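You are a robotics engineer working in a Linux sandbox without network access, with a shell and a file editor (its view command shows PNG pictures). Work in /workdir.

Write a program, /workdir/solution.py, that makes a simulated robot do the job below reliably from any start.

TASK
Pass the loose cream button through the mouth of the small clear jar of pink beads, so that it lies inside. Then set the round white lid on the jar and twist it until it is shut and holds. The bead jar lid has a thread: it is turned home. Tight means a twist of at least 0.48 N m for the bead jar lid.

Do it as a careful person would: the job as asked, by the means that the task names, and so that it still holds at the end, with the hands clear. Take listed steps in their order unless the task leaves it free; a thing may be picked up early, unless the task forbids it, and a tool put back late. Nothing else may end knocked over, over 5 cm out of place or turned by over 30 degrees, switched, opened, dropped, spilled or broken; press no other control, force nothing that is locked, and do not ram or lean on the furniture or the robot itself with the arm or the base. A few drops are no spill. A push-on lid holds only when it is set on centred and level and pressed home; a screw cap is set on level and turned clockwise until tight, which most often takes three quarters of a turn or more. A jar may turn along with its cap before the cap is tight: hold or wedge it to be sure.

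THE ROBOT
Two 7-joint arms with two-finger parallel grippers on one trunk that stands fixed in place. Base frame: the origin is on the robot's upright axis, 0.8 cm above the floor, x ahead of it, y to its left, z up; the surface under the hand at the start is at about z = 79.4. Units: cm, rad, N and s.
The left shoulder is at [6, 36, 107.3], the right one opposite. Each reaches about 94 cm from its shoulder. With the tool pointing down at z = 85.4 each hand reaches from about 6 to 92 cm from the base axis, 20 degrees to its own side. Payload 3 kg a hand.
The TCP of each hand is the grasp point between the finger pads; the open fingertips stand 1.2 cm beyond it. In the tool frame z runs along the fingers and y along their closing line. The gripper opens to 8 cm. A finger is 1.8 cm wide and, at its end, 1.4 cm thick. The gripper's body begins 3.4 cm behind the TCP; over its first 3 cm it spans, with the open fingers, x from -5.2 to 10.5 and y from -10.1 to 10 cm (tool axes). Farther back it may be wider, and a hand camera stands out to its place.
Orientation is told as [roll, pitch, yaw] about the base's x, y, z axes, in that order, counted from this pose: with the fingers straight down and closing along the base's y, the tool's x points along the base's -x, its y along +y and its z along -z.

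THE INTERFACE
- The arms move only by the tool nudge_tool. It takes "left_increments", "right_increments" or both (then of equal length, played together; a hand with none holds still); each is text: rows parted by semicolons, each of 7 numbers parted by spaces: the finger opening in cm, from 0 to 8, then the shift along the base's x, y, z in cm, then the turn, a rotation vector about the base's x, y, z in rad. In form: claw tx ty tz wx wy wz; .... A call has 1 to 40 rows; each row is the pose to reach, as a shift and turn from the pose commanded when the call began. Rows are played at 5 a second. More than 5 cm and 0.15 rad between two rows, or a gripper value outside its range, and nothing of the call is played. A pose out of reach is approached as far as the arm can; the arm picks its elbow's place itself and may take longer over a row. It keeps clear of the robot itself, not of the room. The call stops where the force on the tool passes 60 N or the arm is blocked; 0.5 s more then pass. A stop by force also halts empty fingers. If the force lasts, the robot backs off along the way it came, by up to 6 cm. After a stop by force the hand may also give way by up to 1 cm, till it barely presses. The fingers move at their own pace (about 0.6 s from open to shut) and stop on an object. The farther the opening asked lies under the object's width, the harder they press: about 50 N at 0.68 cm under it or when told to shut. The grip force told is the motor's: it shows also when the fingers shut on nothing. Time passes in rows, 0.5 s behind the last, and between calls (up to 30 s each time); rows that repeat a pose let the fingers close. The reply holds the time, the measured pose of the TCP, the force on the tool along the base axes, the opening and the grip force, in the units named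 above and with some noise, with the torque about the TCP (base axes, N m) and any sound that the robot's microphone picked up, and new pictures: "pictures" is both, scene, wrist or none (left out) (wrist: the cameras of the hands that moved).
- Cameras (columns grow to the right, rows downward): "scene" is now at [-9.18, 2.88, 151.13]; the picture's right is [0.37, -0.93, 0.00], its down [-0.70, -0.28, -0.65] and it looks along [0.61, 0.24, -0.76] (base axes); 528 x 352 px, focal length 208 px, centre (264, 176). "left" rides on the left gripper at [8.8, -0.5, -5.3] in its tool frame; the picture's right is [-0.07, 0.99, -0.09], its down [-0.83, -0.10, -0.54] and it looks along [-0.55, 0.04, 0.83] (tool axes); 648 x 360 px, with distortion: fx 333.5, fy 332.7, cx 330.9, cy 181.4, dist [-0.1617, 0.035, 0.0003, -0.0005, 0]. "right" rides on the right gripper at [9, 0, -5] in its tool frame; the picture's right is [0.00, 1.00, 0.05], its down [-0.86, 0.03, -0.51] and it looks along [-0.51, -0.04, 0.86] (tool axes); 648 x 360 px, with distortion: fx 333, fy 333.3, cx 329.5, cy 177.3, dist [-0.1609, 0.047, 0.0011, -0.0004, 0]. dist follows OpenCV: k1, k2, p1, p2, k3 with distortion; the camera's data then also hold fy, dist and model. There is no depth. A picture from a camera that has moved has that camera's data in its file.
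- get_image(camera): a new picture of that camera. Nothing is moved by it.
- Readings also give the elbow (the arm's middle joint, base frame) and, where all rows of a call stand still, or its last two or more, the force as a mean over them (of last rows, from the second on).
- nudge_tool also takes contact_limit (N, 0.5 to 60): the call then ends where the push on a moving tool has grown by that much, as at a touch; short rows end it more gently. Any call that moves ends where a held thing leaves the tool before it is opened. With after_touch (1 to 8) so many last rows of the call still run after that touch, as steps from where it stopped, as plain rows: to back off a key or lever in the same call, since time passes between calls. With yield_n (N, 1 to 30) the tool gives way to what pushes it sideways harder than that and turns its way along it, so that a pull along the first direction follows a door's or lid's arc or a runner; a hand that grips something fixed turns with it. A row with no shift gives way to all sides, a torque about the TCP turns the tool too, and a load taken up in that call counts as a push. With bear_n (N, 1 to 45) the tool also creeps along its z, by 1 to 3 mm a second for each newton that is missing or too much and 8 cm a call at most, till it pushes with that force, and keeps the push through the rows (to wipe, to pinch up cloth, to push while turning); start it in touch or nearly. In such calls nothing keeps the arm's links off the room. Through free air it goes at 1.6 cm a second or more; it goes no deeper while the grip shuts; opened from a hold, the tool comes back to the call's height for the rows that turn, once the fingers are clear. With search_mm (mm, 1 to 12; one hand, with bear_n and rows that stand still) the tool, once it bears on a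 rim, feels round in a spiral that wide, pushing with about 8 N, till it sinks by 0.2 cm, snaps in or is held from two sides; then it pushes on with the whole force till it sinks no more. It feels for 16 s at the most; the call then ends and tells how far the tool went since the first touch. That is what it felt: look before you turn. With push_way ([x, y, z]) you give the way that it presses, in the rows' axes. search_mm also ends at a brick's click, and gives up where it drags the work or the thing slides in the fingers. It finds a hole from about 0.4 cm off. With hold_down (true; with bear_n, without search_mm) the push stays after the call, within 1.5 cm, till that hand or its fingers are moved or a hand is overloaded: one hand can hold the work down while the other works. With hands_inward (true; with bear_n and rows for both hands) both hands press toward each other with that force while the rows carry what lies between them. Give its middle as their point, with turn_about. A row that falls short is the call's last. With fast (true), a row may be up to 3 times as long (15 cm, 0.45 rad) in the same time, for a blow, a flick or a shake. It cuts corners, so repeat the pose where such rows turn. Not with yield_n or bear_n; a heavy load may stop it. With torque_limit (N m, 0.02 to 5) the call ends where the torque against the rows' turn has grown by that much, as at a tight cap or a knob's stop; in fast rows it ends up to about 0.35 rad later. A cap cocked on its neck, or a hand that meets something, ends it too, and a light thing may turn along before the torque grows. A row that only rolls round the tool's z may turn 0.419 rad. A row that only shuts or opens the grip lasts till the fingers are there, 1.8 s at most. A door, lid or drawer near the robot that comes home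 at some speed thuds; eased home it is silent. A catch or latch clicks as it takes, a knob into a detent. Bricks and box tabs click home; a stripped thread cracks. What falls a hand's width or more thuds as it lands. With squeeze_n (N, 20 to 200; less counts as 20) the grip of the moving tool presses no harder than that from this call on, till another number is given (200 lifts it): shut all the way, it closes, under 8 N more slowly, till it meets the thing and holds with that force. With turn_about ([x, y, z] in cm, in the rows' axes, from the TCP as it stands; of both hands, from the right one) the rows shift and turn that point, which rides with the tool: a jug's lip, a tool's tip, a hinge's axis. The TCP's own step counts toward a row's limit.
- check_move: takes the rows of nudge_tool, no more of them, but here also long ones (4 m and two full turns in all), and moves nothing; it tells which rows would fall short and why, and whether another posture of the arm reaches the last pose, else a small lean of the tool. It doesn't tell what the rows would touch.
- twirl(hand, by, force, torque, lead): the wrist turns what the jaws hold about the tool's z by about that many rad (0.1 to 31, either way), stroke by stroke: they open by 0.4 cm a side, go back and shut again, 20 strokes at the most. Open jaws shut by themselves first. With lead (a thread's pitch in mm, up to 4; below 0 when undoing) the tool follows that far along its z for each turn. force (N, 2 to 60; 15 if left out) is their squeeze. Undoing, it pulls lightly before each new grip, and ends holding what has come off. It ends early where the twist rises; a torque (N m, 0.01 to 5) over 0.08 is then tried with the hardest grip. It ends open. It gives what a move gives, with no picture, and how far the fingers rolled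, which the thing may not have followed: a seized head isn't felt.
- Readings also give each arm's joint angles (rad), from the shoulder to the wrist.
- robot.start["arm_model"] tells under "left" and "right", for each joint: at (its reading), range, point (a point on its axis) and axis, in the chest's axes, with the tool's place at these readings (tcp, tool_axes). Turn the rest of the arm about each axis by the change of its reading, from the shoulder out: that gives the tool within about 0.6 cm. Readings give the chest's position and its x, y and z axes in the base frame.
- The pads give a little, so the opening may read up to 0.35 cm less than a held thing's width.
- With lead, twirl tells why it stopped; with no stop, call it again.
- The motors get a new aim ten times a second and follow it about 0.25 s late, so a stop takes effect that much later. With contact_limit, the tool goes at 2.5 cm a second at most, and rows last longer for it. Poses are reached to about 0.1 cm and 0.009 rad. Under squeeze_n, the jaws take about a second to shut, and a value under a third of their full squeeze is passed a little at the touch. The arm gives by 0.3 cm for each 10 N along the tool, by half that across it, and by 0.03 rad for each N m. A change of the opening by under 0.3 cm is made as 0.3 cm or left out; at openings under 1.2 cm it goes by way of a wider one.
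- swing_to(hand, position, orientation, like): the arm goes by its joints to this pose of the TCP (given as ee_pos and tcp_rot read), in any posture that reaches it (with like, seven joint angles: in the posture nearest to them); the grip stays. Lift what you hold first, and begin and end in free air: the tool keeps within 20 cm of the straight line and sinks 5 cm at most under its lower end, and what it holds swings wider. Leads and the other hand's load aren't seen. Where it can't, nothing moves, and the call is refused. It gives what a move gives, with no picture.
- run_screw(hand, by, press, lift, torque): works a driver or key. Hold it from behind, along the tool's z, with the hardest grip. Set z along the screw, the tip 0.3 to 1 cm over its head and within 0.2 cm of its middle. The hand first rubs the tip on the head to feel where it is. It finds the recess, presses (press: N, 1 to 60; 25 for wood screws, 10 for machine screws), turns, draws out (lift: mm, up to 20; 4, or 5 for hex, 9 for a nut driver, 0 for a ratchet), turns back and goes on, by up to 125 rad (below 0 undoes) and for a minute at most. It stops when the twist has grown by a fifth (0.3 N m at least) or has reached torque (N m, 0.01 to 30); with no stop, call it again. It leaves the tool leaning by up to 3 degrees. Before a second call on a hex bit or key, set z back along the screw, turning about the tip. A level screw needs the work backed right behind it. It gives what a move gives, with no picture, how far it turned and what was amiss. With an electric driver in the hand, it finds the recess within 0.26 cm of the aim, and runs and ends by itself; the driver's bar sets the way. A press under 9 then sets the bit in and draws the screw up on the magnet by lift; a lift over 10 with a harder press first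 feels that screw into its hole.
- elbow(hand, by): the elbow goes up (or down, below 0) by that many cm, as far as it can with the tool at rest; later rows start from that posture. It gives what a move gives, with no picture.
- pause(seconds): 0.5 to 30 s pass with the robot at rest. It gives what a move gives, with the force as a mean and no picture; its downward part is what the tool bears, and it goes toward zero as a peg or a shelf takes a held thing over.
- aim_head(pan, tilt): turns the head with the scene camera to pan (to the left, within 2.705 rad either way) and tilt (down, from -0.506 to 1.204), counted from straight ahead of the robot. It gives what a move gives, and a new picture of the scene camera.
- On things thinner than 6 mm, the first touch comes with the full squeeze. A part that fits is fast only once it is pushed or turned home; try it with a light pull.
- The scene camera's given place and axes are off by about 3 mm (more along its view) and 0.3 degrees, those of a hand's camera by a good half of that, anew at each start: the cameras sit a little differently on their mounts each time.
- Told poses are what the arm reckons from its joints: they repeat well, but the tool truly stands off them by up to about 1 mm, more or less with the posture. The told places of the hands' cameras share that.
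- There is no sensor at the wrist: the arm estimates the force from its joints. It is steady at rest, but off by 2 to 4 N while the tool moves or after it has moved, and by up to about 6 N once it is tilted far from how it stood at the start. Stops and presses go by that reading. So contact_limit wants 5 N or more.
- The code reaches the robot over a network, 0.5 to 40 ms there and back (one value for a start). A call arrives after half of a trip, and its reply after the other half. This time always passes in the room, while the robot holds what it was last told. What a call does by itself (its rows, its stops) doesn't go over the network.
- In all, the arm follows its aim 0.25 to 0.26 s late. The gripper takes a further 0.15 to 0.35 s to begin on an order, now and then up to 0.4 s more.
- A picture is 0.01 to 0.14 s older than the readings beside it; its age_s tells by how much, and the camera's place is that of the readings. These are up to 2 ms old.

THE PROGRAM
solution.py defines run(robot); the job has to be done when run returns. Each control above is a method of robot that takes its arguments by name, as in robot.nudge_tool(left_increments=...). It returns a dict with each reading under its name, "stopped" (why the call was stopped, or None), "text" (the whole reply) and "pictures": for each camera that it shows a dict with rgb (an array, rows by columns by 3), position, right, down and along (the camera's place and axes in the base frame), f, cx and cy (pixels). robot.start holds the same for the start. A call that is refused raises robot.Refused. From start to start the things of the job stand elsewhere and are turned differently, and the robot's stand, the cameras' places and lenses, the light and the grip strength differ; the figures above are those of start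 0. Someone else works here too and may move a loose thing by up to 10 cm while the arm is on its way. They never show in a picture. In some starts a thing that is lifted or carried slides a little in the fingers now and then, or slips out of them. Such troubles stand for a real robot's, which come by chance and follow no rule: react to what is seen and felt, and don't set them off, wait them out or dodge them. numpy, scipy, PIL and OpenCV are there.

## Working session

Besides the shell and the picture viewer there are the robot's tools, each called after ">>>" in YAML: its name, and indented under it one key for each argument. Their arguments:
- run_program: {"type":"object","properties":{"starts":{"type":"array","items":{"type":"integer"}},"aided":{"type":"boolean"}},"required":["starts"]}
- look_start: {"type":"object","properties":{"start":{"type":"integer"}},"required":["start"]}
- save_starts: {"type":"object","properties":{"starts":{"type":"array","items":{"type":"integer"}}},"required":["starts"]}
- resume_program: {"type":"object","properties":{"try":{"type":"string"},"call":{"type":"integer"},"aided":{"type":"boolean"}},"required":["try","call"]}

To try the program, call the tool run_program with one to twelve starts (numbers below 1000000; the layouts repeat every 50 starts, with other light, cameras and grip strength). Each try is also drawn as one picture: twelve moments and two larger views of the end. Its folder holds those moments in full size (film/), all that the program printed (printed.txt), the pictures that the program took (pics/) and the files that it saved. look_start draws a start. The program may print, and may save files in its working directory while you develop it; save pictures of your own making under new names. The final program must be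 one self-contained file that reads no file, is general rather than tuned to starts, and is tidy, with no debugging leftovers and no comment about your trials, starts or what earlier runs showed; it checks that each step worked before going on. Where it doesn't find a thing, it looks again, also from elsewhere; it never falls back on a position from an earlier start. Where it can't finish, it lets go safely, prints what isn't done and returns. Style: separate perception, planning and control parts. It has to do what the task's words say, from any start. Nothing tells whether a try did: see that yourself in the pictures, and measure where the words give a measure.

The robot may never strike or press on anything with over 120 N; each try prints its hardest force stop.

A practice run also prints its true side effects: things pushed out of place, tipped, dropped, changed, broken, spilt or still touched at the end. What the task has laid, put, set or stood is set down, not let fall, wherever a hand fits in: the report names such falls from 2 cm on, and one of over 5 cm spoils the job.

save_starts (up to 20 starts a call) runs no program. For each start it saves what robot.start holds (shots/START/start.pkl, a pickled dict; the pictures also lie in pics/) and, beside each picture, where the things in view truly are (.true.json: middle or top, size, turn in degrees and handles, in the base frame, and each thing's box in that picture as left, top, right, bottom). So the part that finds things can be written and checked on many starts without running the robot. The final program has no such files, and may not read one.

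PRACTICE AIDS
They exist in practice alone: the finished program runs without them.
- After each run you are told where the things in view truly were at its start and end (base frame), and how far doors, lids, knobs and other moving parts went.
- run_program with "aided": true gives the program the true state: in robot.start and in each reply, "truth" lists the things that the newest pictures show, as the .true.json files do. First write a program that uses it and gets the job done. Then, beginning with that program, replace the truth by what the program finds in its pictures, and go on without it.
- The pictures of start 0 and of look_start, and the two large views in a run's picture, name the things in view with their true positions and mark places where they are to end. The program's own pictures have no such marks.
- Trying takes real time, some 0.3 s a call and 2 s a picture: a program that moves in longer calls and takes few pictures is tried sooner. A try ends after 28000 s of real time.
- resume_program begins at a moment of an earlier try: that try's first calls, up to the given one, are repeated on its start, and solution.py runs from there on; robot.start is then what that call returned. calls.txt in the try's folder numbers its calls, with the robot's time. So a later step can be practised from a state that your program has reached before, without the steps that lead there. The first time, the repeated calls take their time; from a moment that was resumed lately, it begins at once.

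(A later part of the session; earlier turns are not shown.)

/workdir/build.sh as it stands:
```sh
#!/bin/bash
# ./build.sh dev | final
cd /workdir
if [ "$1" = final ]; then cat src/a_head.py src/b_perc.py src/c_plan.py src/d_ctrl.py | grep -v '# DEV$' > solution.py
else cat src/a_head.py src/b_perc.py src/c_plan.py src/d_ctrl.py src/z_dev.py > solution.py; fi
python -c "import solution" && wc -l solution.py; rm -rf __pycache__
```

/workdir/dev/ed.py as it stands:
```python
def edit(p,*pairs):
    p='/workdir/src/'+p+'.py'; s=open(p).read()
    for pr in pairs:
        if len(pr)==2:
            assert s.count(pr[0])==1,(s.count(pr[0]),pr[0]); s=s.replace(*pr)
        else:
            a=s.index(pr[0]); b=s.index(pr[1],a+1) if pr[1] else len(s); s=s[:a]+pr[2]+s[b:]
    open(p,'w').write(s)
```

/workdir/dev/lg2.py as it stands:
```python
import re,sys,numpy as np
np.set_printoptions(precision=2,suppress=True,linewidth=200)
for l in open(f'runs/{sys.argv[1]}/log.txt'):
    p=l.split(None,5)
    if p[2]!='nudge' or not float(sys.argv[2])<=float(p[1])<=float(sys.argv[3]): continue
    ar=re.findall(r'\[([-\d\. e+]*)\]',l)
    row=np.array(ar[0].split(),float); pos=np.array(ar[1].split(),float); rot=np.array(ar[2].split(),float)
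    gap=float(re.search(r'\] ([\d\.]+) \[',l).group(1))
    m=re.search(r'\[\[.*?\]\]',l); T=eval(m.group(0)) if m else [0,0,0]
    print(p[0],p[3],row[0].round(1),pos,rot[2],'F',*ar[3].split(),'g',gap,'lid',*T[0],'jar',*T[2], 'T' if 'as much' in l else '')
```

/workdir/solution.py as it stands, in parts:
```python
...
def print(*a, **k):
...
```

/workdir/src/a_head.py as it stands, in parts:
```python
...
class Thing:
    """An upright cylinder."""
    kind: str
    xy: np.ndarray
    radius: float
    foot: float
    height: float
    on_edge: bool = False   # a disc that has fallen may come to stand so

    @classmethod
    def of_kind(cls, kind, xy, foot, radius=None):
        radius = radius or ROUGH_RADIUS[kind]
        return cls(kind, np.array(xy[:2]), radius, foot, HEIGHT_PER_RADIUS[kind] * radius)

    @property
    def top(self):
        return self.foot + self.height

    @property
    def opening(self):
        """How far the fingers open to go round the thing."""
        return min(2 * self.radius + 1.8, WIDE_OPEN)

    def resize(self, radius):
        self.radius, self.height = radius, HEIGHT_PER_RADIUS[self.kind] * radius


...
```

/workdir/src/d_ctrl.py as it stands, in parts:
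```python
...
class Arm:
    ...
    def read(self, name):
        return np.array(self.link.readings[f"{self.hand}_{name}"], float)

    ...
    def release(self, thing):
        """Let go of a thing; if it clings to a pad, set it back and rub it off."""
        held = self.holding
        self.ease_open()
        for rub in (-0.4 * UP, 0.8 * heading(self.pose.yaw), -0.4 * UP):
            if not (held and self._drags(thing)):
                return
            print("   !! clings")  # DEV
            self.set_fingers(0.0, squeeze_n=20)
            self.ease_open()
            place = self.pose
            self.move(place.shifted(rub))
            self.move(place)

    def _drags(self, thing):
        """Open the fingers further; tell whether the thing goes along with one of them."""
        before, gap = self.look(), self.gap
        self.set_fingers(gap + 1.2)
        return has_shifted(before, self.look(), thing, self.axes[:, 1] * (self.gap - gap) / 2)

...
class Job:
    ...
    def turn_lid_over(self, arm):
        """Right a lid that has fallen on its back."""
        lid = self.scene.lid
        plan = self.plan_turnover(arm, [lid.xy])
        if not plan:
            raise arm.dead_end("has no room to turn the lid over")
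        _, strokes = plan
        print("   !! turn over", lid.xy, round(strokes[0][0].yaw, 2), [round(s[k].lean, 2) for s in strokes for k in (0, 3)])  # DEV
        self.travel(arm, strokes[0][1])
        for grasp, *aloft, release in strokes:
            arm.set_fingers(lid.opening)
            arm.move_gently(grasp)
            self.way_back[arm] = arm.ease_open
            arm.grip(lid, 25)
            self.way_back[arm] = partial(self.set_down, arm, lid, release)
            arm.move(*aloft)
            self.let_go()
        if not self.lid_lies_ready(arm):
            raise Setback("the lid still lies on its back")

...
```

```bash
cd /workdir && python dev/lg2.py 045_start264 290 345 | cut -c1-150 | sed -n '1,14p;30,40p'; echo; grep "'squeeze_n': 20}" runs/045_start258/log.txt runs/045_start271/log.txt | cut -c1-50
```

```text
200 l 0.0 [ 59.58 -11.45  77.47] 1.28 F 0.8 1. -2.3 g 4.89 lid 59.2 -12.5 77.0 jar 60.9 17.9 76.5 
201 l 0.0 [ 59.6  -11.4   77.46] 1.28 F 0.8 1.7 -2.5 g 4.89 lid 59.2 -12.5 76.9 jar 60.9 17.9 76.5 
202 l 0.0 [ 59.51 -11.39  76.38] 1.27 F 0.5 2.1 -1.6 g 4.89 lid 59.1 -12.5 75.9 jar 60.9 17.9 76.5 T
203 l 4.9 [ 59.54 -11.42  76.36] 1.27 F 0.6 2.2 -1.9 g 4.99 lid 59.2 -12.5 75.9 jar 60.9 17.9 76.5 
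204 l 5.3 [ 59.54 -11.42  76.36] 1.27 F 0.5 2.3 -1.9 g 5.29 lid 59.0 -12.5 75.9 jar 60.9 17.9 76.5 
205 l 5.7 [ 59.54 -11.42  76.36] 1.27 F 0.5 2.2 -1.9 g 5.69 lid 59.2 -12.5 75.9 jar 60.9 17.9 76.5 
208 l 6.9 [ 59.54 -11.42  76.36] 1.27 F 0.6 2.2 -1.9 g 6.88 lid 59.2 -12.5 75.9 jar 60.9 17.9 76.5 
211 l 0.0 [ 59.54 -11.42  76.36] 1.27 F 0.6 2.3 -1.9 g 4.9 lid 59.2 -12.5 75.9 jar 60.9 17.9 76.5 
212 l 5.0 [ 59.54 -11.42  76.36] 1.27 F 0.6 2.2 -2. g 5.1 lid 59.2 -12.5 75.9 jar 60.9 17.9 76.5 
213 l 5.3 [ 59.54 -11.42  76.36] 1.27 F 0.6 2.1 -1.9 g 5.4 lid 59.2 -12.4 75.9 jar 60.9 17.9 76.5 
214 l 5.7 [ 59.54 -11.42  76.36] 1.27 F 0.5 2.2 -2. g 5.7 lid 59.2 -12.4 75.9 jar 60.9 17.9 76.5 
215 l 5.7 [ 59.54 -11.44  75.97] 1.27 F 1.4 1.1 -1.9 g 5.7 lid 59.2 -12.4 75.9 jar 60.9 17.9 76.5 
216 l 5.7 [ 59.52 -11.42  76.32] 1.27 F 1. 1.2 -2.4 g 5.7 lid 59.2 -12.4 75.9 jar 60.9 17.9 76.5 
219 l 6.9 [ 59.52 -11.42  76.3 ] 1.27 F 1. 1.2 -2.4 g 6.9 lid 59.2 -12.4 75.9 jar 60.9 17.9 76.5 
241 l 0.0 [ 59.   -13.36  76.  ] 1.27 F 0.8 1. 0. g 4.92 lid 59.2 -12.6 75.9 jar 60.9 17.9 76.5 
242 l 0.0 [ 59.28 -12.43  77.48] 1.27 F 0.6 1.5 -1.8 g 4.92 lid 59.2 -12.5 76.6 jar 60.9 17.9 76.5 
243 l 0.0 [ 59.29 -12.44  77.5 ] 1.27 F 0.5 1.4 -1.8 g 4.92 lid 59.2 -12.5 76.6 jar 60.9 17.9 76.5 

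runs/045_start258/log.txt:75 102.7 nudge l 3 [0. 0
runs/045_start258/log.txt:228 312.7 nudge r 3 [0. 
runs/045_start271/log.txt:77 103.7 nudge l 3 [0. 0
runs/045_start271/log.txt:226 312.5 nudge r 3 [0. 
runs/045_start271/log.txt:327 446.9 nudge r 3 [0. 
```

```bash
cd /workdir && python - <<'EOF'
exec(open('/workdir/dev/ed.py').read())
edit('d_ctrl',('''        held = self.holding
''','''        watched = self.holding and not thing.on_edge
'''),('if not (held and self._drags(thing)):','if not (watched and self._drags(thing)):'),
('''            self.way_back[arm] = partial(self.set_down, arm, lid, release)
''','''            self.way_back[arm] = partial(self.set_down, arm, lid, release)
            lid.on_edge = not lid.on_edge
'''))
edit('a_head',('on_edge: bool = False   # a disc that has fallen may come to stand so','on_edge: bool = False   # of a disc that does not lie flat'))
EOF
./build.sh dev; rm -rf src_bak_045; cp -r src src_bak_045
```

```text
1660 solution.py
```

>>> run_program:
  starts: [260,261,265,266,274,276,278,279,281,282,284,285]
  aided: true

```text
start 260: the program ran to its end; ended at 363 s after 268 calls; force stops 0; side effects: none; picture: runs/046_start260/film.png
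truly, at the start (base frame, cm): button middle [43.4, 27.4, 79.4], turned 147.0 degrees; bead jar top [38.4, -4.0, 79.6], turned 68.0 degrees; bead jar middle [38.4, -4.0, 82.7], turned 68.0 degrees; bead jar lid middle [57.1, -15.1, 79.8], turned -119.0 degrees; tumbler middle [55.3, 37.0, 83.8], turned -65.0 degrees; round greeting stamp middle [73.5, -40.4, 80.0], turned 91.0 degrees; stamp positioner lid middle [73.1, -42.0, 80.4], turned to -0.0 degrees (shut 0.0, open 174.0); stamp positioner middle [73.9, -41.9, 79.8], turned -89.0 degrees; garden stamp case middle [74.2, 45.9, 79.8], turned -88.0 degrees
truly, at the end (base frame, cm): button middle [38.4, -4.7, 82.6], turned 72.0 degrees; bead jar top [38.5, -4.3, 79.6], turned 67.0 degrees; bead jar middle [38.5, -4.3, 82.7], turned 67.0 degrees; tumbler middle [55.3, 37.0, 83.8], turned -65.0 degrees
truly, parts that move: stamp positioner lid turns from 0 (shut) to 174 (open) degrees: -0 at the start, -0 to -0 on the way, -0 at the end; red ink pad lid turns from 0 (shut) to 118 (open) degrees: -0 at the start, -0 to -0 on the way, -0 at the end; blue ink pad lid turns from 0 (shut) to 118 (open) degrees: -0 at the start, -0 to -0 on the way, -0 at the end; garden stamp case spine turns from 0 (shut) to 90 (open) degrees: 90 at the start, 90 to 90 on the way, 90 at the end; tea stamp case spine turns from 0 (shut) to 90 (open) degrees: -0 at the start, -0 to -0 on the way, -0 at the end; tea stamp case sleeve turns from 0 (shut) to 5 (open) degrees: -0 at the start, -0 to -0 on the way, -0 at the end; tea stamp case lid turns from 0 (shut) to 90 (open) degrees: -0 at the start, -0 to -0 on the way, -0 at the end; garden stamp case sleeve turns from 0 (shut) to 5 (open) degrees: -0 at the start, -0 to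 -0 on the way, -0 at the end
Setback in putting the button into the jar: the button does not show where the hand expects it
   !! clings
The lid is tightened with 0.77 N m.
The job is done.

start 261: the program ran to its end; ended at 313 s after 222 calls; force stops 0; side effects: none; picture: runs/046_start261/film.png
truly, at the start (base frame, cm): button middle [64.2, 22.7, 75.1], turned -63.0 degrees; bead jar top [52.9, 6.3, 75.3], turned 118.0 degrees; bead jar middle [52.9, 6.3, 78.1], turned 118.0 degrees; tumbler middle [59.3, 39.7, 79.6], turned -106.0 degrees; bead jar lid middle [65.7, -11.8, 75.5], turned -143.0 degrees; stamp positioner lid middle [82.4, -33.8, 76.0], turned to -0.0 degrees (shut 0.0, open 174.0); round greeting stamp middle [82.6, -32.3, 75.6], turned 94.0 degrees; stamp positioner middle [83.1, -33.8, 75.4], turned -86.0 degrees; red ink pad lid middle [79.4, -49.5, 76.4], turned to -0.0 degrees (shut 0.0, open 118.0); red ink pad middle [79.5, -49.5, 75.5], turned -87.0 degrees
truly, at the end (base frame, cm): button middle [53.0, 6.1, 78.0], turned 7.0 degrees; bead jar top [52.8, 6.3, 75.3], turned 119.0 degrees; bead jar middle [52.8, 6.3, 78.1], turned 119.0 degrees
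truly, parts that move: stamp positioner lid turns from 0 (shut) to 174 (open) degrees: -0 at the start, -0 to -0 on the way, -0 at the end; red ink pad lid turns from 0 (shut) to 118 (open) degrees: -0 at the start, -0 to -0 on the way, -0 at the end; tea stamp case lid turns from 0 (shut) to 90 (open) degrees: -0 at the start, -0 to -0 on the way, -0 at the end; tea stamp case sleeve turns from 0 (shut) to 5 (open) degrees: -0 at the start, -0 to -0 on the way, -0 at the end; month stamp case spine turns from 0 (shut) to 90 (open) degrees: -0 at the start, -0 to -0 on the way, -0 at the end; tea stamp case spine turns from 0 (shut) to 90 (open) degrees: -0 at the start, -0 to -0 on the way, -0 at the end; garden stamp case spine turns from 0 (shut) to 90 (open) degrees: 90 at the start, 90 to 90 on the way, 90 at the end; month stamp case lid turns from 0 (shut) to 90 (open) degrees: -0 at the start, -0 to -0 on the way, -0 at the end
The lid is tightened with 0.75 N m.
The job is done.

start 265: the program ran to its end; ended at 338 s after 238 calls; force stops 0; side effects: none; picture: runs/046_start265/film.png
truly, at the start (base frame, cm): button middle [60.5, 26.9, 74.3], turned 61.0 degrees; bead jar top [46.6, -6.7, 74.5], turned 25.0 degrees; bead jar middle [46.6, -6.7, 77.3], turned 25.0 degrees; stamp positioner lid middle [76.3, -42.5, 75.2], turned to -0.0 degrees (shut 0.0, open 174.0); round greeting stamp middle [76.7, -41.0, 74.8], turned 90.0 degrees; stamp positioner middle [77.1, -42.5, 74.6], turned -90.0 degrees; tumbler middle [51.0, 40.9, 78.6], turned 129.0 degrees; bead jar lid middle [52.5, -13.4, 74.7], turned -68.0 degrees; red ink pad lid middle [69.6, -58.6, 75.6], turned to -0.0 degrees (shut 0.0, open 118.0); red ink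 pad middle [69.7, -58.6, 74.7], turned -61.0 degrees
truly, at the end (base frame, cm): bead jar top [46.4, -6.7, 74.5], turned 24.0 degrees; bead jar middle [46.4, -6.7, 77.3], turned 24.0 degrees; tumbler middle [51.0, 40.9, 78.6], turned 129.0 degrees
truly, parts that move: stamp positioner lid turns from 0 (shut) to 174 (open) degrees: -0 at the start, -0 to -0 on the way, -0 at the end; red ink pad lid turns from 0 (shut) to 118 (open) degrees: -0 at the start, -0 to -0 on the way, -0 at the end; month stamp case spine turns from 0 (shut) to 90 (open) degrees: -0 at the start, -0 to -0 on the way, -0 at the end; tea stamp case lid turns from 0 (shut) to 90 (open) degrees: -0 at the start, -0 to -0 on the way, -0 at the end; tea stamp case sleeve turns from 0 (shut) to 5 (open) degrees: -0 at the start, -0 to -0 on the way, -0 at the end; tea stamp case spine turns from 0 (shut) to 90 (open) degrees: -0 at the start, -0 to -0 on the way, -0 at the end; garden stamp case spine turns from 0 (shut) to 90 (open) degrees: 90 at the start, 90 to 90 on the way, 90 at the end; garden stamp case sleeve turns from 0 (shut) to 5 (open) degrees: -0 at the start, -0 to -0 on the way, -0 at the end
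   !! clings
The lid is tightened with 0.90 N m.
The job is done.

start 266: the program ran to its end; ended at 443 s after 344 calls; force stops 0; side effects: none; picture: runs/046_start266/film.png
truly, at the start (base frame, cm): button middle [54.3, 24.3, 72.2], turned 153.0 degrees; bead jar top [57.7, -0.6, 72.4], turned -74.0 degrees; bead jar middle [57.7, -0.6, 75.1], turned -74.0 degrees; bead jar lid middle [61.5, -18.8, 72.6], turned -56.0 degrees; garden stamp case middle [77.3, 40.3, 72.5], turned -86.0 degrees; round greeting stamp middle [78.7, -37.0, 72.7], turned 92.0 degrees; stamp positioner lid middle [78.4, -38.4, 73.1], turned to -0.0 degrees (shut 0.0, open 174.0); stamp positioner middle [79.2, -38.4, 72.5], turned -88.0 degrees; garden stamp case spine middle [76.8, 47.4, 72.3], turned to 90.0 degrees (shut 0.0, open 90.0); grid paper pad middle [82.9, 3.5, 72.4], turned -88.0 degrees; month stamp case spine middle [90.6, -4.8, 73.3], turned to -0.0 degrees (shut 0.0, open 90.0); tea stamp case spine middle [89.5, 23.5, 73.3], turned to -0.0 degrees (shut 0.0, open 90.0)
truly, at the end (base frame, cm): button middle [57.7, -1.1, 75.0], turned -140.0 degrees; bead jar top [57.9, -0.6, 72.4], turned -80.0 degrees; bead jar middle [57.9, -0.6, 75.1], turned -80.0 degrees
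truly, parts that move: stamp positioner lid turns from 0 (shut) to 174 (open) degrees: -0 at the start, -0 to -0 on the way, -0 at the end; garden stamp case spine turns from 0 (shut) to 90 (open) degrees: 90 at the start, 90 to 90 on the way, 90 at the end; month stamp case spine turns from 0 (shut) to 90 (open) degrees: -0 at the start, -0 to -0 on the way, -0 at the end; tea stamp case spine turns from 0 (shut) to 90 (open) degrees: -0 at the start, -0 to -0 on the way, -0 at the end; tea stamp case lid turns from 0 (shut) to 90 (open) degrees: -0 at the start, -0 to -0 on the way, -0 at the end; tea stamp case sleeve turns from 0 (shut) to 5 (open) degrees: -0 at the start, -0 to -0 on the way, -0 at the end; month stamp case lid turns from 0 (shut) to 90 (open) degrees: -0 at the start, -0 to -0 on the way, -0 at the end; garden stamp case sleeve turns from 0 (shut) to 5 (open) degrees: -0 at the start, -0 to -0 on the way, -0 at the end
Setback in setting the lid on the jar: the lid does not go over the jar's neck
The lid is tightened with 0.82 N m.
The job is done.

start 274: the program ran to its end; ended at 392 s after 281 calls; force stops 0; side effects: none; picture: runs/046_start274/film.png
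truly, at the start (base frame, cm): button middle [59.9, 16.1, 72.8], turned 151.0 degrees; bead jar top [51.5, -11.0, 73.0], turned 126.0 degrees; bead jar middle [51.5, -11.0, 75.8], turned 126.0 degrees; grid paper pad middle [85.0, 9.8, 73.0], turned -84.0 degrees; bead jar lid middle [66.4, -10.3, 73.2], turned -39.0 degrees; tea stamp case sleeve middle [91.1, 24.4, 74.6], turned to -0.0 degrees (shut 0.0, open 5.0); garden stamp case middle [76.7, 47.1, 73.2], turned -82.0 degrees; tea stamp case lid middle [91.1, 23.9, 74.4], turned to -0.0 degrees (shut 0.0, open 90.0); tea stamp case spine middle [90.4, 30.8, 73.9], turned to -0.0 degrees (shut 0.0, open 90.0); tea stamp case middle [91.1, 24.3, 73.6], turned -84.0 degrees; gift tag stamp middle [94.5, 11.3, 73.7], turned -125.0 degrees; garden stamp case spine middle [75.7, 54.4, 73.0], turned to 90.0 degrees (shut 0.0, open 90.0); craft mat middle [93.9, 8.8, 72.7], turned -84.0 degrees
truly, at the end (base frame, cm): bead jar top [51.5, -10.8, 73.0], turned 116.0 degrees; bead jar middle [51.5, -10.8, 75.8], turned 116.0 degrees
truly, parts that move: tea stamp case sleeve turns from 0 (shut) to 5 (open) degrees: -0 at the start, -0 to -0 on the way, -0 at the end; tea stamp case lid turns from 0 (shut) to 90 (open) degrees: -0 at the start, -0 to -0 on the way, -0 at the end; tea stamp case spine turns from 0 (shut) to 90 (open) degrees: -0 at the start, -0 to -0 on the way, -0 at the end; garden stamp case spine turns from 0 (shut) to 90 (open) degrees: 90 at the start, 90 to 90 on the way, 90 at the end; stamp positioner lid turns from 0 (shut) to 174 (open) degrees: -0 at the start, -0 to -0 on the way, -0 at the end; month stamp case spine turns from 0 (shut) to 90 (open) degrees: -0 at the start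, -0 to -0 on the way, -0 at the end; month stamp case lid turns from 0 (shut) to 90 (open) degrees: -0 at the start, -0 to -0 on the way, -0 at the end; red ink pad lid turns from 0 (shut) to 118 (open) degrees: -0 at the start, -0 to -0 on the way, -0 at the end
   !! 90.3 ['heard: thud', 'stopped in row 19 (left hand): the held thing left the tool; the commanded pose is now the measured one']
Setback in putting the button into the jar: stopped in row 19 (left hand): the held thing left the tool; the commanded pose is now the measured one
The lid is tightened with 0.85 N m.
The job is done.

start 276: the program ran to its end; ended at 348 s after 257 calls; force stops 0; side effects: none; picture: runs/046_start276/film.png
truly, at the start (base frame, cm): button middle [59.3, 21.9, 71.0], turned -142.0 degrees; bead jar top [52.2, 14.1, 71.2], turned 16.0 degrees; bead jar middle [52.2, 14.1, 73.9], turned 16.0 degrees; bead jar lid middle [61.4, -10.5, 71.3], turned -30.0 degrees; garden stamp case middle [78.8, 40.1, 71.3], turned -88.0 degrees; round greeting stamp middle [77.7, -36.8, 71.5], turned 90.0 degrees; stamp positioner lid middle [77.3, -38.2, 71.9], turned to -0.0 degrees (shut 0.0, open 174.0); garden stamp case spine middle [78.6, 47.2, 71.1], turned to 90.0 degrees (shut 0.0, open 90.0); stamp positioner middle [78.1, -38.2, 71.3], turned -90.0 degrees; grid paper pad middle [83.2, 3.3, 71.2], turned -90.0 degrees; garden stamp case sleeve middle [78.3, 54.2, 71.0], turned to -0.0 degrees (shut 0.0, open 5.0); garden stamp case lid middle [78.3, 54.7, 71.2], turned to 90.0 degrees (shut 0.0, open 90.0); month stamp case spine middle [90.5, -5.2, 72.1], turned to -0.0 degrees (shut 0.0, open 90.0)
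truly, at the end (base frame, cm): button middle [52.8, 14.0, 73.6], turned -82.0 degrees; bead jar top [52.1, 14.3, 71.2], turned 11.0 degrees; bead jar middle [52.1, 14.3, 73.9], turned 11.0 degrees
truly, parts that move: stamp positioner lid turns from 0 (shut) to 174 (open) degrees: -0 at the start, -0 to -0 on the way, -0 at the end; garden stamp case spine turns from 0 (shut) to 90 (open) degrees: 90 at the start, 90 to 90 on the way, 90 at the end; garden stamp case sleeve turns from 0 (shut) to 5 (open) degrees: -0 at the start, -0 to -0 on the way, -0 at the end; garden stamp case lid turns from 0 (shut) to 90 (open) degrees: 90 at the start, 90 to 90 on the way, 90 at the end; month stamp case spine turns from 0 (shut) to 90 (open) degrees: -0 at the start, -0 to -0 on the way, -0 at the end; tea stamp case sleeve turns from 0 (shut) to 5 (open) degrees: -0 at the start, -0 to -0 on the way, -0 at the end; tea stamp case lid turns from 0 (shut) to 90 (open) degrees: -0 at the start, -0 to -0 on the way, -0 at the end; tea stamp case spine turns from 0 (shut) to 90 (open) degrees: -0 at the start, -0 to -0 on the way, -0 at the end
Setback in putting the button into the jar: the button does not show where the hand expects it
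The lid is tightened with 0.93 N m.
The job is done.

start 278: the program ran to its end; ended at 363 s after 276 calls; force stops 0; side effects: none; picture: runs/046_start278/film.png
truly, at the start (base frame, cm): button middle [36.2, 9.8, 78.0], turned 153.0 degrees; bead jar top [41.4, 20.3, 78.2], turned 104.0 degrees; bead jar middle [41.4, 20.3, 81.2], turned 104.0 degrees; bead jar lid middle [55.9, -18.0, 78.4], turned -101.0 degrees; garden stamp case middle [67.9, 43.7, 78.4], turned -83.0 degrees; garden stamp case spine middle [67.0, 51.5, 78.2], turned to 90.0 degrees (shut 0.0, open 90.0); grid paper pad middle [76.3, 3.8, 78.2], turned -85.0 degrees; tea stamp case spine middle [82.3, 26.1, 79.2], turned to -0.0 degrees (shut 0.0, open 90.0); tea stamp case sleeve middle [82.9, 19.2, 79.9], turned to -0.0 degrees (shut 0.0, open 5.0); tea stamp case lid middle [82.9, 18.7, 79.7], turned to -0.0 degrees (shut 0.0, open 90.0); tea stamp case middle [82.9, 19.1, 78.8], turned -85.0 degrees
truly, at the end (base frame, cm): button middle [41.1, 20.9, 81.0], turned 67.0 degrees; bead jar top [41.2, 20.4, 78.2], turned 100.0 degrees; bead jar middle [41.2, 20.4, 81.2], turned 100.0 degrees; bead jar lid middle [41.2, 20.4, 84.3], turned -7.0 degrees
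truly, parts that move: garden stamp case spine turns from 0 (shut) to 90 (open) degrees: 90 at the start, 90 to 90 on the way, 90 at the end; tea stamp case spine turns from 0 (shut) to 90 (open) degrees: -0 at the start, -0 to -0 on the way, -0 at the end; tea stamp case sleeve turns from 0 (shut) to 5 (open) degrees: -0 at the start, -0 to -0 on the way, -0 at the end; tea stamp case lid turns from 0 (shut) to 90 (open) degrees: -0 at the start, -0 to -0 on the way, -0 at the end; red ink pad lid turns from 0 (shut) to 118 (open) degrees: -0 at the start, -0 to -0 on the way, -0 at the end; stamp positioner lid turns from 0 (shut) to 174 (open) degrees: -0 at the start, -0 to -0 on the way, -0 at the end; garden stamp case sleeve turns from 0 (shut) to 5 (open) degrees: -0 at the start, -0 to -0 on the way, -0 at the end; garden stamp case lid turns from 0 (shut) to 90 (open) degrees: 90 at the start, 90 to 90 on the way, 90 at the end
The lid is tightened with 0.84 N m.
The job is done.

start 279: the program ran to its end; ended at 410 s after 309 calls; force stops 0; side effects: none; picture: runs/046_start279/film.png
truly, at the start (base frame, cm): button middle [63.9, 13.1, 80.5], turned -103.0 degrees; bead jar top [52.6, 11.8, 80.7], turned 96.0 degrees; bead jar middle [52.6, 11.8, 83.8], turned 96.0 degrees; tumbler middle [58.5, 28.0, 85.1], turned -31.0 degrees; bead jar lid middle [62.3, -29.6, 80.9], turned -43.0 degrees
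truly, at the end (base frame, cm): bead jar top [53.0, 11.8, 80.7], turned 86.0 degrees; bead jar middle [53.0, 11.8, 83.8], turned 86.0 degrees
truly, parts that move: stamp positioner lid turns from 0 (shut) to 174 (open) degrees: -0 at the start, -0 to -0 on the way, -0 at the end; red ink pad lid turns from 0 (shut) to 118 (open) degrees: -0 at the start, -0 to -0 on the way, -0 at the end; garden stamp case spine turns from 0 (shut) to 90 (open) degrees: 90 at the start, 90 to 90 on the way, 90 at the end; tea stamp case spine turns from 0 (shut) to 90 (open) degrees: -0 at the start, -0 to -0 on the way, -0 at the end; tea stamp case sleeve turns from 0 (shut) to 5 (open) degrees: -0 at the start, -0 to -0 on the way, -0 at the end; tea stamp case lid turns from 0 (shut) to 90 (open) degrees: -0 at the start, -0 to -0 on the way, -0 at the end; month stamp case spine turns from 0 (shut) to 90 (open) degrees: -0 at the start, -0 to -0 on the way, -0 at the end; garden stamp case sleeve turns from 0 (shut) to 5 (open) degrees: -0 at the start, -0 to -0 on the way, -0 at the end
Setback in putting the button into the jar: the button does not show where the hand expects it
   !! clings
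   !! clings
   !! clings
The lid is tightened with 0.89 N m.
The job is done.

start 281: the program ran to its end; ended at 322 s after 236 calls; force stops 0; side effects: none; picture: runs/046_start281/film.png
truly, at the start (base frame, cm): button middle [51.7, 26.4, 80.7], turned 7.0 degrees; bead jar top [48.9, 12.9, 80.9], turned -85.0 degrees; bead jar middle [48.9, 12.9, 83.9], turned -85.0 degrees; bead jar lid middle [53.5, -20.1, 81.1], turned -80.0 degrees; grid paper pad middle [81.6, -2.1, 80.9], turned -95.0 degrees; month stamp case spine middle [88.9, -12.4, 81.9], turned to -0.0 degrees (shut 0.0, open 90.0); apple stamp middle [92.6, -9.5, 82.2], turned 44.0 degrees; craft mat middle [90.8, -5.0, 80.6], turned -95.0 degrees; season stamp sheet middle [93.9, -7.6, 82.3], turned 44.0 degrees; month stamp case middle [94.0, -7.5, 82.3], turned 44.0 degrees; gift tag stamp middle [92.0, -2.5, 81.6], turned -136.0 degrees; month stamp sheet middle [93.8, -7.6, 81.4], turned -136.0 degrees; cardstock liner middle [93.8, -7.6, 81.2], turned -136.0 degrees; month stamp case lid middle [94.3, -7.2, 81.4], turned to -0.0 degrees (shut 0.0, open 90.0); round greeting stamp middle [69.5, -47.9, 81.3], turned 95.0 degrees; tea stamp case lid middle [91.0, 11.7, 82.4], turned to -0.0 degrees (shut 0.0, open 90.0)
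truly, at the end (base frame, cm): button middle [48.6, 13.4, 83.9], turned -66.0 degrees; bead jar top [48.9, 13.1, 80.9], turned -90.0 degrees; bead jar middle [48.9, 13.1, 83.9], turned -90.0 degrees
truly, parts that move: month stamp case spine turns from 0 (shut) to 90 (open) degrees: -0 at the start, -0 to -0 on the way, -0 at the end; month stamp case lid turns from 0 (shut) to 90 (open) degrees: -0 at the start, -0 to -0 on the way, -0 at the end; tea stamp case lid turns from 0 (shut) to 90 (open) degrees: -0 at the start, -0 to -0 on the way, -0 at the end; stamp positioner lid turns from 0 (shut) to 174 (open) degrees: -0 at the start, -0 to -0 on the way, -0 at the end; red ink pad lid turns from 0 (shut) to 118 (open) degrees: -0 at the start, -0 to -0 on the way, -0 at the end; blue ink pad lid turns from 0 (shut) to 118 (open) degrees: -0 at the start, -0 to -0 on the way, -0 at the end; tea stamp case sleeve turns from 0 (shut) to 5 (open) degrees: -0 at the start, -0 to -0 on the way, -0 at the end; tea stamp case spine turns from 0 (shut) to 90 (open) degrees: -0 at the start, -0 to -0 on the way, -0 at the end
The lid is tightened with 0.79 N m.
The job is done.

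start 282: the program ran to its end; ended at 336 s after 238 calls; force stops 0; side effects: none; picture: runs/046_start282/film.png
truly, at the start (base frame, cm): button middle [59.9, 25.3, 70.7], turned 167.0 degrees; bead jar top [53.4, 6.2, 70.9], turned -56.0 degrees; bead jar middle [53.4, 6.2, 73.6], turned -56.0 degrees; bead jar lid middle [53.1, -8.4, 71.0], turned -111.0 degrees; garden stamp case middle [74.8, 43.6, 71.0], turned -86.0 degrees; garden stamp case spine middle [74.3, 50.8, 70.8], turned to 90.0 degrees (shut 0.0, open 90.0); garden stamp case sleeve middle [73.8, 57.9, 70.7], turned to -0.0 degrees (shut 0.0, open 5.0); garden stamp case lid middle [73.8, 58.3, 70.9], turned to 90.0 degrees (shut 0.0, open 90.0); tea stamp case spine middle [87.1, 26.9, 71.7], turned to -0.0 degrees (shut 0.0, open 90.0)
truly, at the end (base frame, cm): button middle [53.5, 5.8, 73.5], turned -130.0 degrees; bead jar top [53.4, 6.5, 70.9], turned -62.0 degrees; bead jar middle [53.4, 6.5, 73.6], turned -62.0 degrees
truly, parts that move: garden stamp case spine turns from 0 (shut) to 90 (open) degrees: 90 at the start, 90 to 90 on the way, 90 at the end; garden stamp case sleeve turns from 0 (shut) to 5 (open) degrees: -0 at the start, -0 to -0 on the way, -0 at the end; garden stamp case lid turns from 0 (shut) to 90 (open) degrees: 90 at the start, 90 to 90 on the way, 90 at the end; tea stamp case spine turns from 0 (shut) to 90 (open) degrees: -0 at the start, -0 to -0 on the way, -0 at the end; tea stamp case lid turns from 0 (shut) to 90 (open) degrees: -0 at the start, -0 to -0 on the way, -0 at the end; tea stamp case sleeve turns from 0 (shut) to 5 (open) degrees: -0 at the start, -0 to -0 on the way, -0 at the end; month stamp case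 spine turns from 0 (shut) to 90 (open) degrees: -0 at the start, -0 to -0 on the way, -0 at the end; month stamp case sleeve turns from 0 (shut) to 5 (open) degrees: 0 at the start, 0 to 0 on the way, 0 at the end
The lid is tightened with 0.77 N m.
The job is done.

start 284: the program ran to its end; ended at 341 s after 263 calls; force stops 0; side effects: none; picture: runs/046_start284/film.png
truly, at the start (base frame, cm): bead jar top [43.7, -11.4, 81.0], turned 42.0 degrees; bead jar middle [43.7, -11.4, 84.0], turned 42.0 degrees; grid paper pad middle [81.4, -2.8, 81.0], turned -92.0 degrees; tumbler middle [52.0, 31.9, 85.4], turned 68.0 degrees; tea stamp case sleeve middle [90.3, 12.0, 82.7], turned to -0.0 degrees (shut 0.0, open 5.0); tea stamp case lid middle [90.3, 11.5, 82.5], turned to -0.0 degrees (shut 0.0, open 90.0); bead jar lid middle [56.2, -22.6, 81.2], turned -45.0 degrees; tea stamp case middle [90.3, 11.9, 81.6], turned -92.0 degrees; tea stamp case spine middle [90.6, 19.0, 82.0], turned to -0.0 degrees (shut 0.0, open 90.0); stamp positioner lid middle [72.6, -49.4, 81.8], turned to -0.0 degrees (shut 0.0, open 174.0); round greeting stamp middle [73.1, -47.9, 81.3], turned 88.0 degrees; December stamp middle [86.8, -4.2, 81.7], turned -133.0 degrees; stamp positioner middle [73.4, -49.5, 81.1], turned -92.0 degrees; sailboat stamp middle [88.6, -5.8, 82.3], turned 47.0 degrees; gift tag stamp middle [91.9, -2.7, 81.7], turned -133.0 degrees; garden stamp case middle [78.5, 38.9, 81.2], turned -91.0 degrees
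truly, at the end (base frame, cm): button middle [44.6, -11.4, 83.9], turned 103.0 degrees; bead jar top [44.0, -11.4, 81.0], turned 39.0 degrees; bead jar middle [44.0, -11.4, 84.0], turned 39.0 degrees; tumbler middle [52.0, 31.9, 85.4], turned 68.0 degrees
truly, parts that move: tea stamp case sleeve turns from 0 (shut) to 5 (open) degrees: -0 at the start, -0 to -0 on the way, -0 at the end; tea stamp case lid turns from 0 (shut) to 90 (open) degrees: -0 at the start, -0 to -0 on the way, -0 at the end; tea stamp case spine turns from 0 (shut) to 90 (open) degrees: -0 at the start, -0 to -0 on the way, -0 at the end; stamp positioner lid turns from 0 (shut) to 174 (open) degrees: -0 at the start, -0 to -0 on the way, -0 at the end; red ink pad lid turns from 0 (shut) to 118 (open) degrees: -0 at the start, -0 to -0 on the way, -0 at the end; garden stamp case spine turns from 0 (shut) to 90 (open) degrees: 90 at the start, 90 to 90 on the way, 90 at the end; month stamp case spine turns from 0 (shut) to 90 (open) degrees: -0 at the start, -0 to -0 on the way, -0 at the end; month stamp case lid turns from 0 (shut) to 90 (open) degrees: -0 at the start, -0 to -0 on the way, -0 at the end
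The lid is tightened with 0.81 N m.
The job is done.

start 285: the program ran to its end; ended at 385 s after 285 calls; force stops 0; side effects: none; picture: runs/046_start285/film.png
truly, at the start (base frame, cm): button middle [62.4, 28.2, 69.9], turned -103.0 degrees; bead jar top [48.9, 8.4, 70.1], turned 104.0 degrees; bead jar middle [48.9, 8.4, 72.7], turned 104.0 degrees; tumbler middle [55.5, 44.7, 74.2], turned 113.0 degrees; bead jar lid middle [63.2, -4.9, 70.2], turned -66.0 degrees; round greeting stamp middle [79.0, -32.5, 70.4], turned 95.0 degrees; stamp positioner lid middle [78.7, -33.9, 70.8], turned to -0.0 degrees (shut 0.0, open 174.0); stamp positioner middle [79.5, -33.9, 70.2], turned -85.0 degrees; red ink pad lid middle [73.8, -50.0, 71.1], turned to -0.0 degrees (shut 0.0, open 118.0); red ink pad middle [73.9, -49.9, 70.3], turned -66.0 degrees; garden stamp case middle [74.2, 43.7, 70.2], turned -84.0 degrees; month stamp case spine middle [89.3, -0.2, 70.9], turned to -0.0 degrees (shut 0.0, open 90.0); test print card middle [95.9, -32.5, 69.7], its own corners [[88.8, -30.3, 69.7], [92.3, -38.9, 69.7], [103.0, -34.6, 69.7], [99.6, -26.0, 69.7]], 100% lying open; garden stamp case spine middle [73.4, 50.8, 70.0], turned to 90.0 degrees (shut 0.0, open 90.0); grid paper pad middle [81.3, 7.7, 70.1], turned -85.0 degrees; purple ink cube lid middle [86.7, -49.3, 71.3], turned -140.0 degrees
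truly, at the end (base frame, cm): button middle [48.9, 8.0, 72.7], turned -110.0 degrees; bead jar top [49.1, 8.5, 70.1], turned 102.0 degrees; bead jar middle [49.1, 8.5, 72.7], turned 102.0 degrees
truly, parts that move: stamp positioner lid turns from 0 (shut) to 174 (open) degrees: -0 at the start, -0 to -0 on the way, -0 at the end; red ink pad lid turns from 0 (shut) to 118 (open) degrees: -0 at the start, -0 to -0 on the way, -0 at the end; month stamp case spine turns from 0 (shut) to 90 (open) degrees: -0 at the start, -0 to -0 on the way, -0 at the end; garden stamp case spine turns from 0 (shut) to 90 (open) degrees: 90 at the start, 90 to 90 on the way, 90 at the end; tea stamp case sleeve turns from 0 (shut) to 5 (open) degrees: -0 at the start, -0 to -0 on the way, -0 at the end; tea stamp case lid turns from 0 (shut) to 90 (open) degrees: -0 at the start, -0 to -0 on the way, -0 at the end; tea stamp case spine turns from 0 (shut) to 90 (open) degrees: -0 at the start, -0 to -0 on the way, -0 at the end; garden stamp case sleeve turns from 0 (shut) to 5 (open) degrees: -0 at the start, -0 to -0 on the way, -0 at the end
Setback in putting the button into the jar: the button does not show where the hand expects it
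   !! 171.2 ['stopped in row 9 (right hand): the held thing left the tool; the commanded pose is now the measured one']
Setback in setting the lid on the jar: stopped in row 9 (right hand): the held thing left the tool; the commanded pose is now the measured one
The lid is tightened with 0.85 N m.
The job is done.
```

```bash
cd /workdir; grep -E "shift lid|clings|ok:|stroke" runs/046_start279/dev.txt | cut -c1-80; echo; grep -E "locate|touch|Setback|rim" runs/046_start266/dev.txt | cut -c1-140
```

```text
   ok: putting the button into the jar 124.7
   shift lid ['0.291', '0.198', '0.058'] [-0.07  0.6   0.  ]
   !! clings
   shift lid ['0.184', '0.026', '0.194'] [-0.07  0.6  -0.  ]
   ok: setting the lid on the jar 215.9
   stroke [ 0.03  0.05 -0.14] [ 3.3  3.7 13.2]
   shift lid ['0.261', '0.181', '0.064'] [-0.1   0.59  0.  ]
   !! clings
   shift lid ['0.186', '0.019', '0.177'] [-0.1   0.59  0.  ]
   stroke [ 0.05  0.02 -0.13] [ 0.6  5.7 14.9]
   shift lid ['0.073', '0.249', '0.395'] [-0.1   0.59  0.  ]
   !! clings
   shift lid ['0.178', '0.021', '0.289'] [-0.1   0.59  0.  ]
   ok: turning the lid home 302.3
   shift lid ['0.110', '0.012', '0.115'] [-0.37 -0.47  0.  ]
   ok: tightening the lid 399.4
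   ok: taking the hands away 410.4

   locate jar err [ 0.05 -0.09] dia 5.3 [4.9, 4.9, 6.2] z 72.12 78.8 [72.0, 78.2] [ 0.14 -0.12]
   locate button err [ 0.08 -0.04] dia 1.92 [2.1, 2.0, 0.3] z 72.12 72.45 [72.0, 72.3] [ 0.14 -0.12]
   locate jar err [ 0.01 -0.07] dia 5.3 [4.9, 4.9, 6.2] z 72.09 78.77 [72.0, 78.2] [ 0.14 -0.12]
   rim jar err [ 0.01 -0.07] dia 5.3 [4.9, 4.9, 6.2] z 72.09 78.77 [72.0, 78.2] 72.08730540404596
   locate jar err [ 0.01 -0.09] dia 5.3 [4.9, 4.9, 6.2] z 72.09 78.77 [72.0, 78.2] [ 0.14 -0.12]
   locate lid err [ 0.01 -0.02] dia 4.85 [4.9, 4.9, 1.1] z 72.09 73.31 [72.0, 73.1] [-0.15  0.01]
   locate jar err [-0.02 -0.04] dia 4.85 [4.9, 4.9, 6.2] z 72.09 78.2 [72.0, 78.2] [-0.15  0.01]
   touch [0. 0.] [0.04 0.05 0.01] [-1.5  0.2  0.8]
   touch [0.13 0.  ] [ 0.1 -0.   0. ] [-0.6  0.9  2.3]
   touch [0.07 0.11] [0.08 0.15 0.01] [-1.5  1.2  0.8]
   touch [-0.06  0.11] [-0.01  0.16  0.01] [-0.7  0.8  1.1]
   touch [-0.13  0.  ] [-0.03  0.05  0.02] [-0.4  0.3  0.7]
   touch [-0.07 -0.11] [-0.06 -0.03 -0.04] [-0.7  2.3 -0.4]
   touch [ 0.07 -0.11] [ 0.08 -0.04  0.02] [0.4 0.6 1.7]
Setback in setting the lid on the jar: the lid does not go over the jar's neck
   locate lid err [ 0.09 -0.03] dia 4.88 [4.9, 4.9, 1.1] z 72.09 73.22 [72.0, 73.1] [-0.15  0.01]
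   locate jar err [ 0.02 -0.03] dia 4.88 [4.9, 4.9, 6.2] z 72.09 78.23 [72.0, 78.2] [-0.15  0.01]
   touch [0. 0.] [ 0.   -0.01 -0.54] [-1.2  0.9  0.9]
   lid below rim 0.62 0.251
   locate lid err [0.01 0.03] dia 4.88 [4.9, 4.9, 1.1] z 77.66 78.79 [77.6, 78.8] [-0.15  0.01]
   lid below rim 0.89 0.363
   locate lid err [0.05 0.04] dia 4.88 [4.9, 4.9, 1.1] z 77.39 78.52 [77.4, 78.5] [-0.15  0.01]
```

```bash
cd /workdir && ./build.sh final && awk 'length>120{print FILENAME": "FNR": "length}' solution.py; grep -n -i -E "dev|truth|open\(|pickle|start [0-9]|trial" solution.py; python -m pyflakes solution.py 2>&1 | head; python - <<'EOF'
import ast,re
s=open('/workdir/solution.py').read(); t=ast.parse(s)
names=[n.name for n in ast.walk(t) if isinstance(n,(ast.FunctionDef,ast.ClassDef))]+[x.id for n in t.body if isinstance(n,ast.Assign) for x in n.targets if isinstance(x,ast.Name)]
print([n for n in set(names) if len(re.findall(r'\b'+n+r'\b',s))<2])
EOF
grep -n "print(" solution.py; grep -n "#" solution.py | grep -v "=====\|----" | cut -c1-150
```

```text
1491 solution.py
962:    def ease_open(self):
971:        self.ease_open()
976:            self.ease_open()
1437:            twister.ease_open()
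python3.13: No module named pyflakes
[]
1018:        print("Not done: " + ", ".join(name for name, _ in steps) if steps else "The job is done.")
1030:                print(f"Setback in {name}: {setback}")
1445:        print(f"The lid is tightened with {max(twists):.2f} N m.")
20:# Geometry
25:FINGERTIP = 1.2                 # beyond the TCP
30:BARE_STRIP = (6.0, 28.0)        # half the depth and width of the table's bare part
31:CROSSING_HEIGHT = 9.5           # above the table; clears the jar wherever it stands
32:LID_GRIP_DEPTH = 0.9            # of the fingertips below the lid's top
33:PAD_GIVE = 0.13                 # a held thing is this much wider than the opening reads
34:NECK_DEPTH = 0.23               # of its radius: a centred lid sinks this far over the neck unturned
35:SEATED_DEPTH = 0.165            # of its radius: a lid that is cocked on the rim lies less deep
36:SEATING_PLAY = 0.13             # between the spots at which the lid is tried on the neck
37:TURN_HOME = 4.4                 # nearly three quarters of a turn; the rest is done with the jar held
38:TWIST_STROKE = 0.36             # turn of the tightening hand in one grip
39:TWIST_ENOUGH = 0.6              # the 0.48 N m asked for, and the error of the reading
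41:ATTEMPTS = 20                   # at each step
42:LOOK_HEIGHTS = (19, 26, 33)     # of a camera above the table; the lowest that will do is used
46:# Rough radii, used until a thing has been measured.
48:# Heights as multiples of the thing's radius; the jar is as wide as its lid.
119:    on_edge: bool = False   # of a disc that does not lie flat
146:    middle: np.ndarray = None                   # of the bare part of the table
148:    lost: list = field(default_factory=list)    # things, at places where they were not found
190:# Perception
223:        self.free = np.ones(self.image.shape[:2], np.uint8)  # 0 where a finger is
276:# What sets each thing off from its surroundings, and by how much at least.
307:        if shared.sum() > 200:  # Even out exposure and colour cast.
321:        weight = seen / (dx * dx + dy * dy + 0.1)  # Strong edges count no more than weak ones.
351:    if model.kind == "jar":  # The table may be as pink as the beads, and the button may lie on them.
385:    if thing.kind == "jar":  # Pink, neither red nor purple.
424:    for xy in (*places, thing.xy):  # In the hand's shadow a disc may show by its edge only.
438:        # Only the edge that faces away from the camera stands against the background.
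498:    if thing.kind == "jar":  # The lid hides all but the near beads.
564:# Planning
582:            self._box((-2.1, -10.2, -10.5), (2.1, 10.2, -3.4)),         # gripper
583:            self._box((-5.2, -1.5, -8.0), (-2.1, 1.5, -4.5)),           # plug
584:            self._box((-4.6, -9.5, -14.0), (4.6, 9.5, -10.5)),          # flange
585:            self._box((-6.0, -12.0, -28.0), (6.0, 12.0, -14.0), 2.0),   # wrist
586:            housing + sway.apply(self._box((-1.6,) * 3, (1.6,) * 3)),   # camera
587:            np.linspace((3.0, 0.0, -8.3), housing + (0, 0, 1), 8)])     # its bracket
681:        # Leaning fingers reach down with the corners of their pads only.
716:    along, across = 1.0, 0.35   # from the lid's middle to the TCP, by the lid's axis
775:    short: float    # how far the TCP stays short of the jar's axis
788:    twist_z = lid.top - lid.height / 2 + 0.85   # the pads' lowest corners are on the lid
789:    # The holding hand lies as flat as it can between the table and the other hand's fingers.
804:        # A wrist is at ease when its hand lies across the arm, not along it.
814:# Control
841:        self.yaw = 0.0                      # as last commanded, not wrapped
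842:        self.opening = WIDE_OPEN            # as last commanded
843:        self.camera_error = np.zeros(2)     # along and across the hand's heading, once measured
844:        self.dead_ends = 0                  # places that it could not reach in the present step
1004:        self.setbacks = 0           # in the present step
1006:        self.seat_height = None     # of the lid, before it is turned
1008:        self.way_back = {}          # for each arm that is at a thing: how to put it down or let go of it
1029:            except Exception as setback:  # Whatever has gone wrong, the hands are to let go first.
1083:            # The hand that goes outward moves first.
1218:        # Until the table has been touched its height is rough, and so is a place that is seen at a slant.
1435:        # The jar may slip round in the holding fingers for a while before it holds.
```

```bash
cd /workdir && cp solution.py solution_final_047.bak
```

```text
(no output)
```

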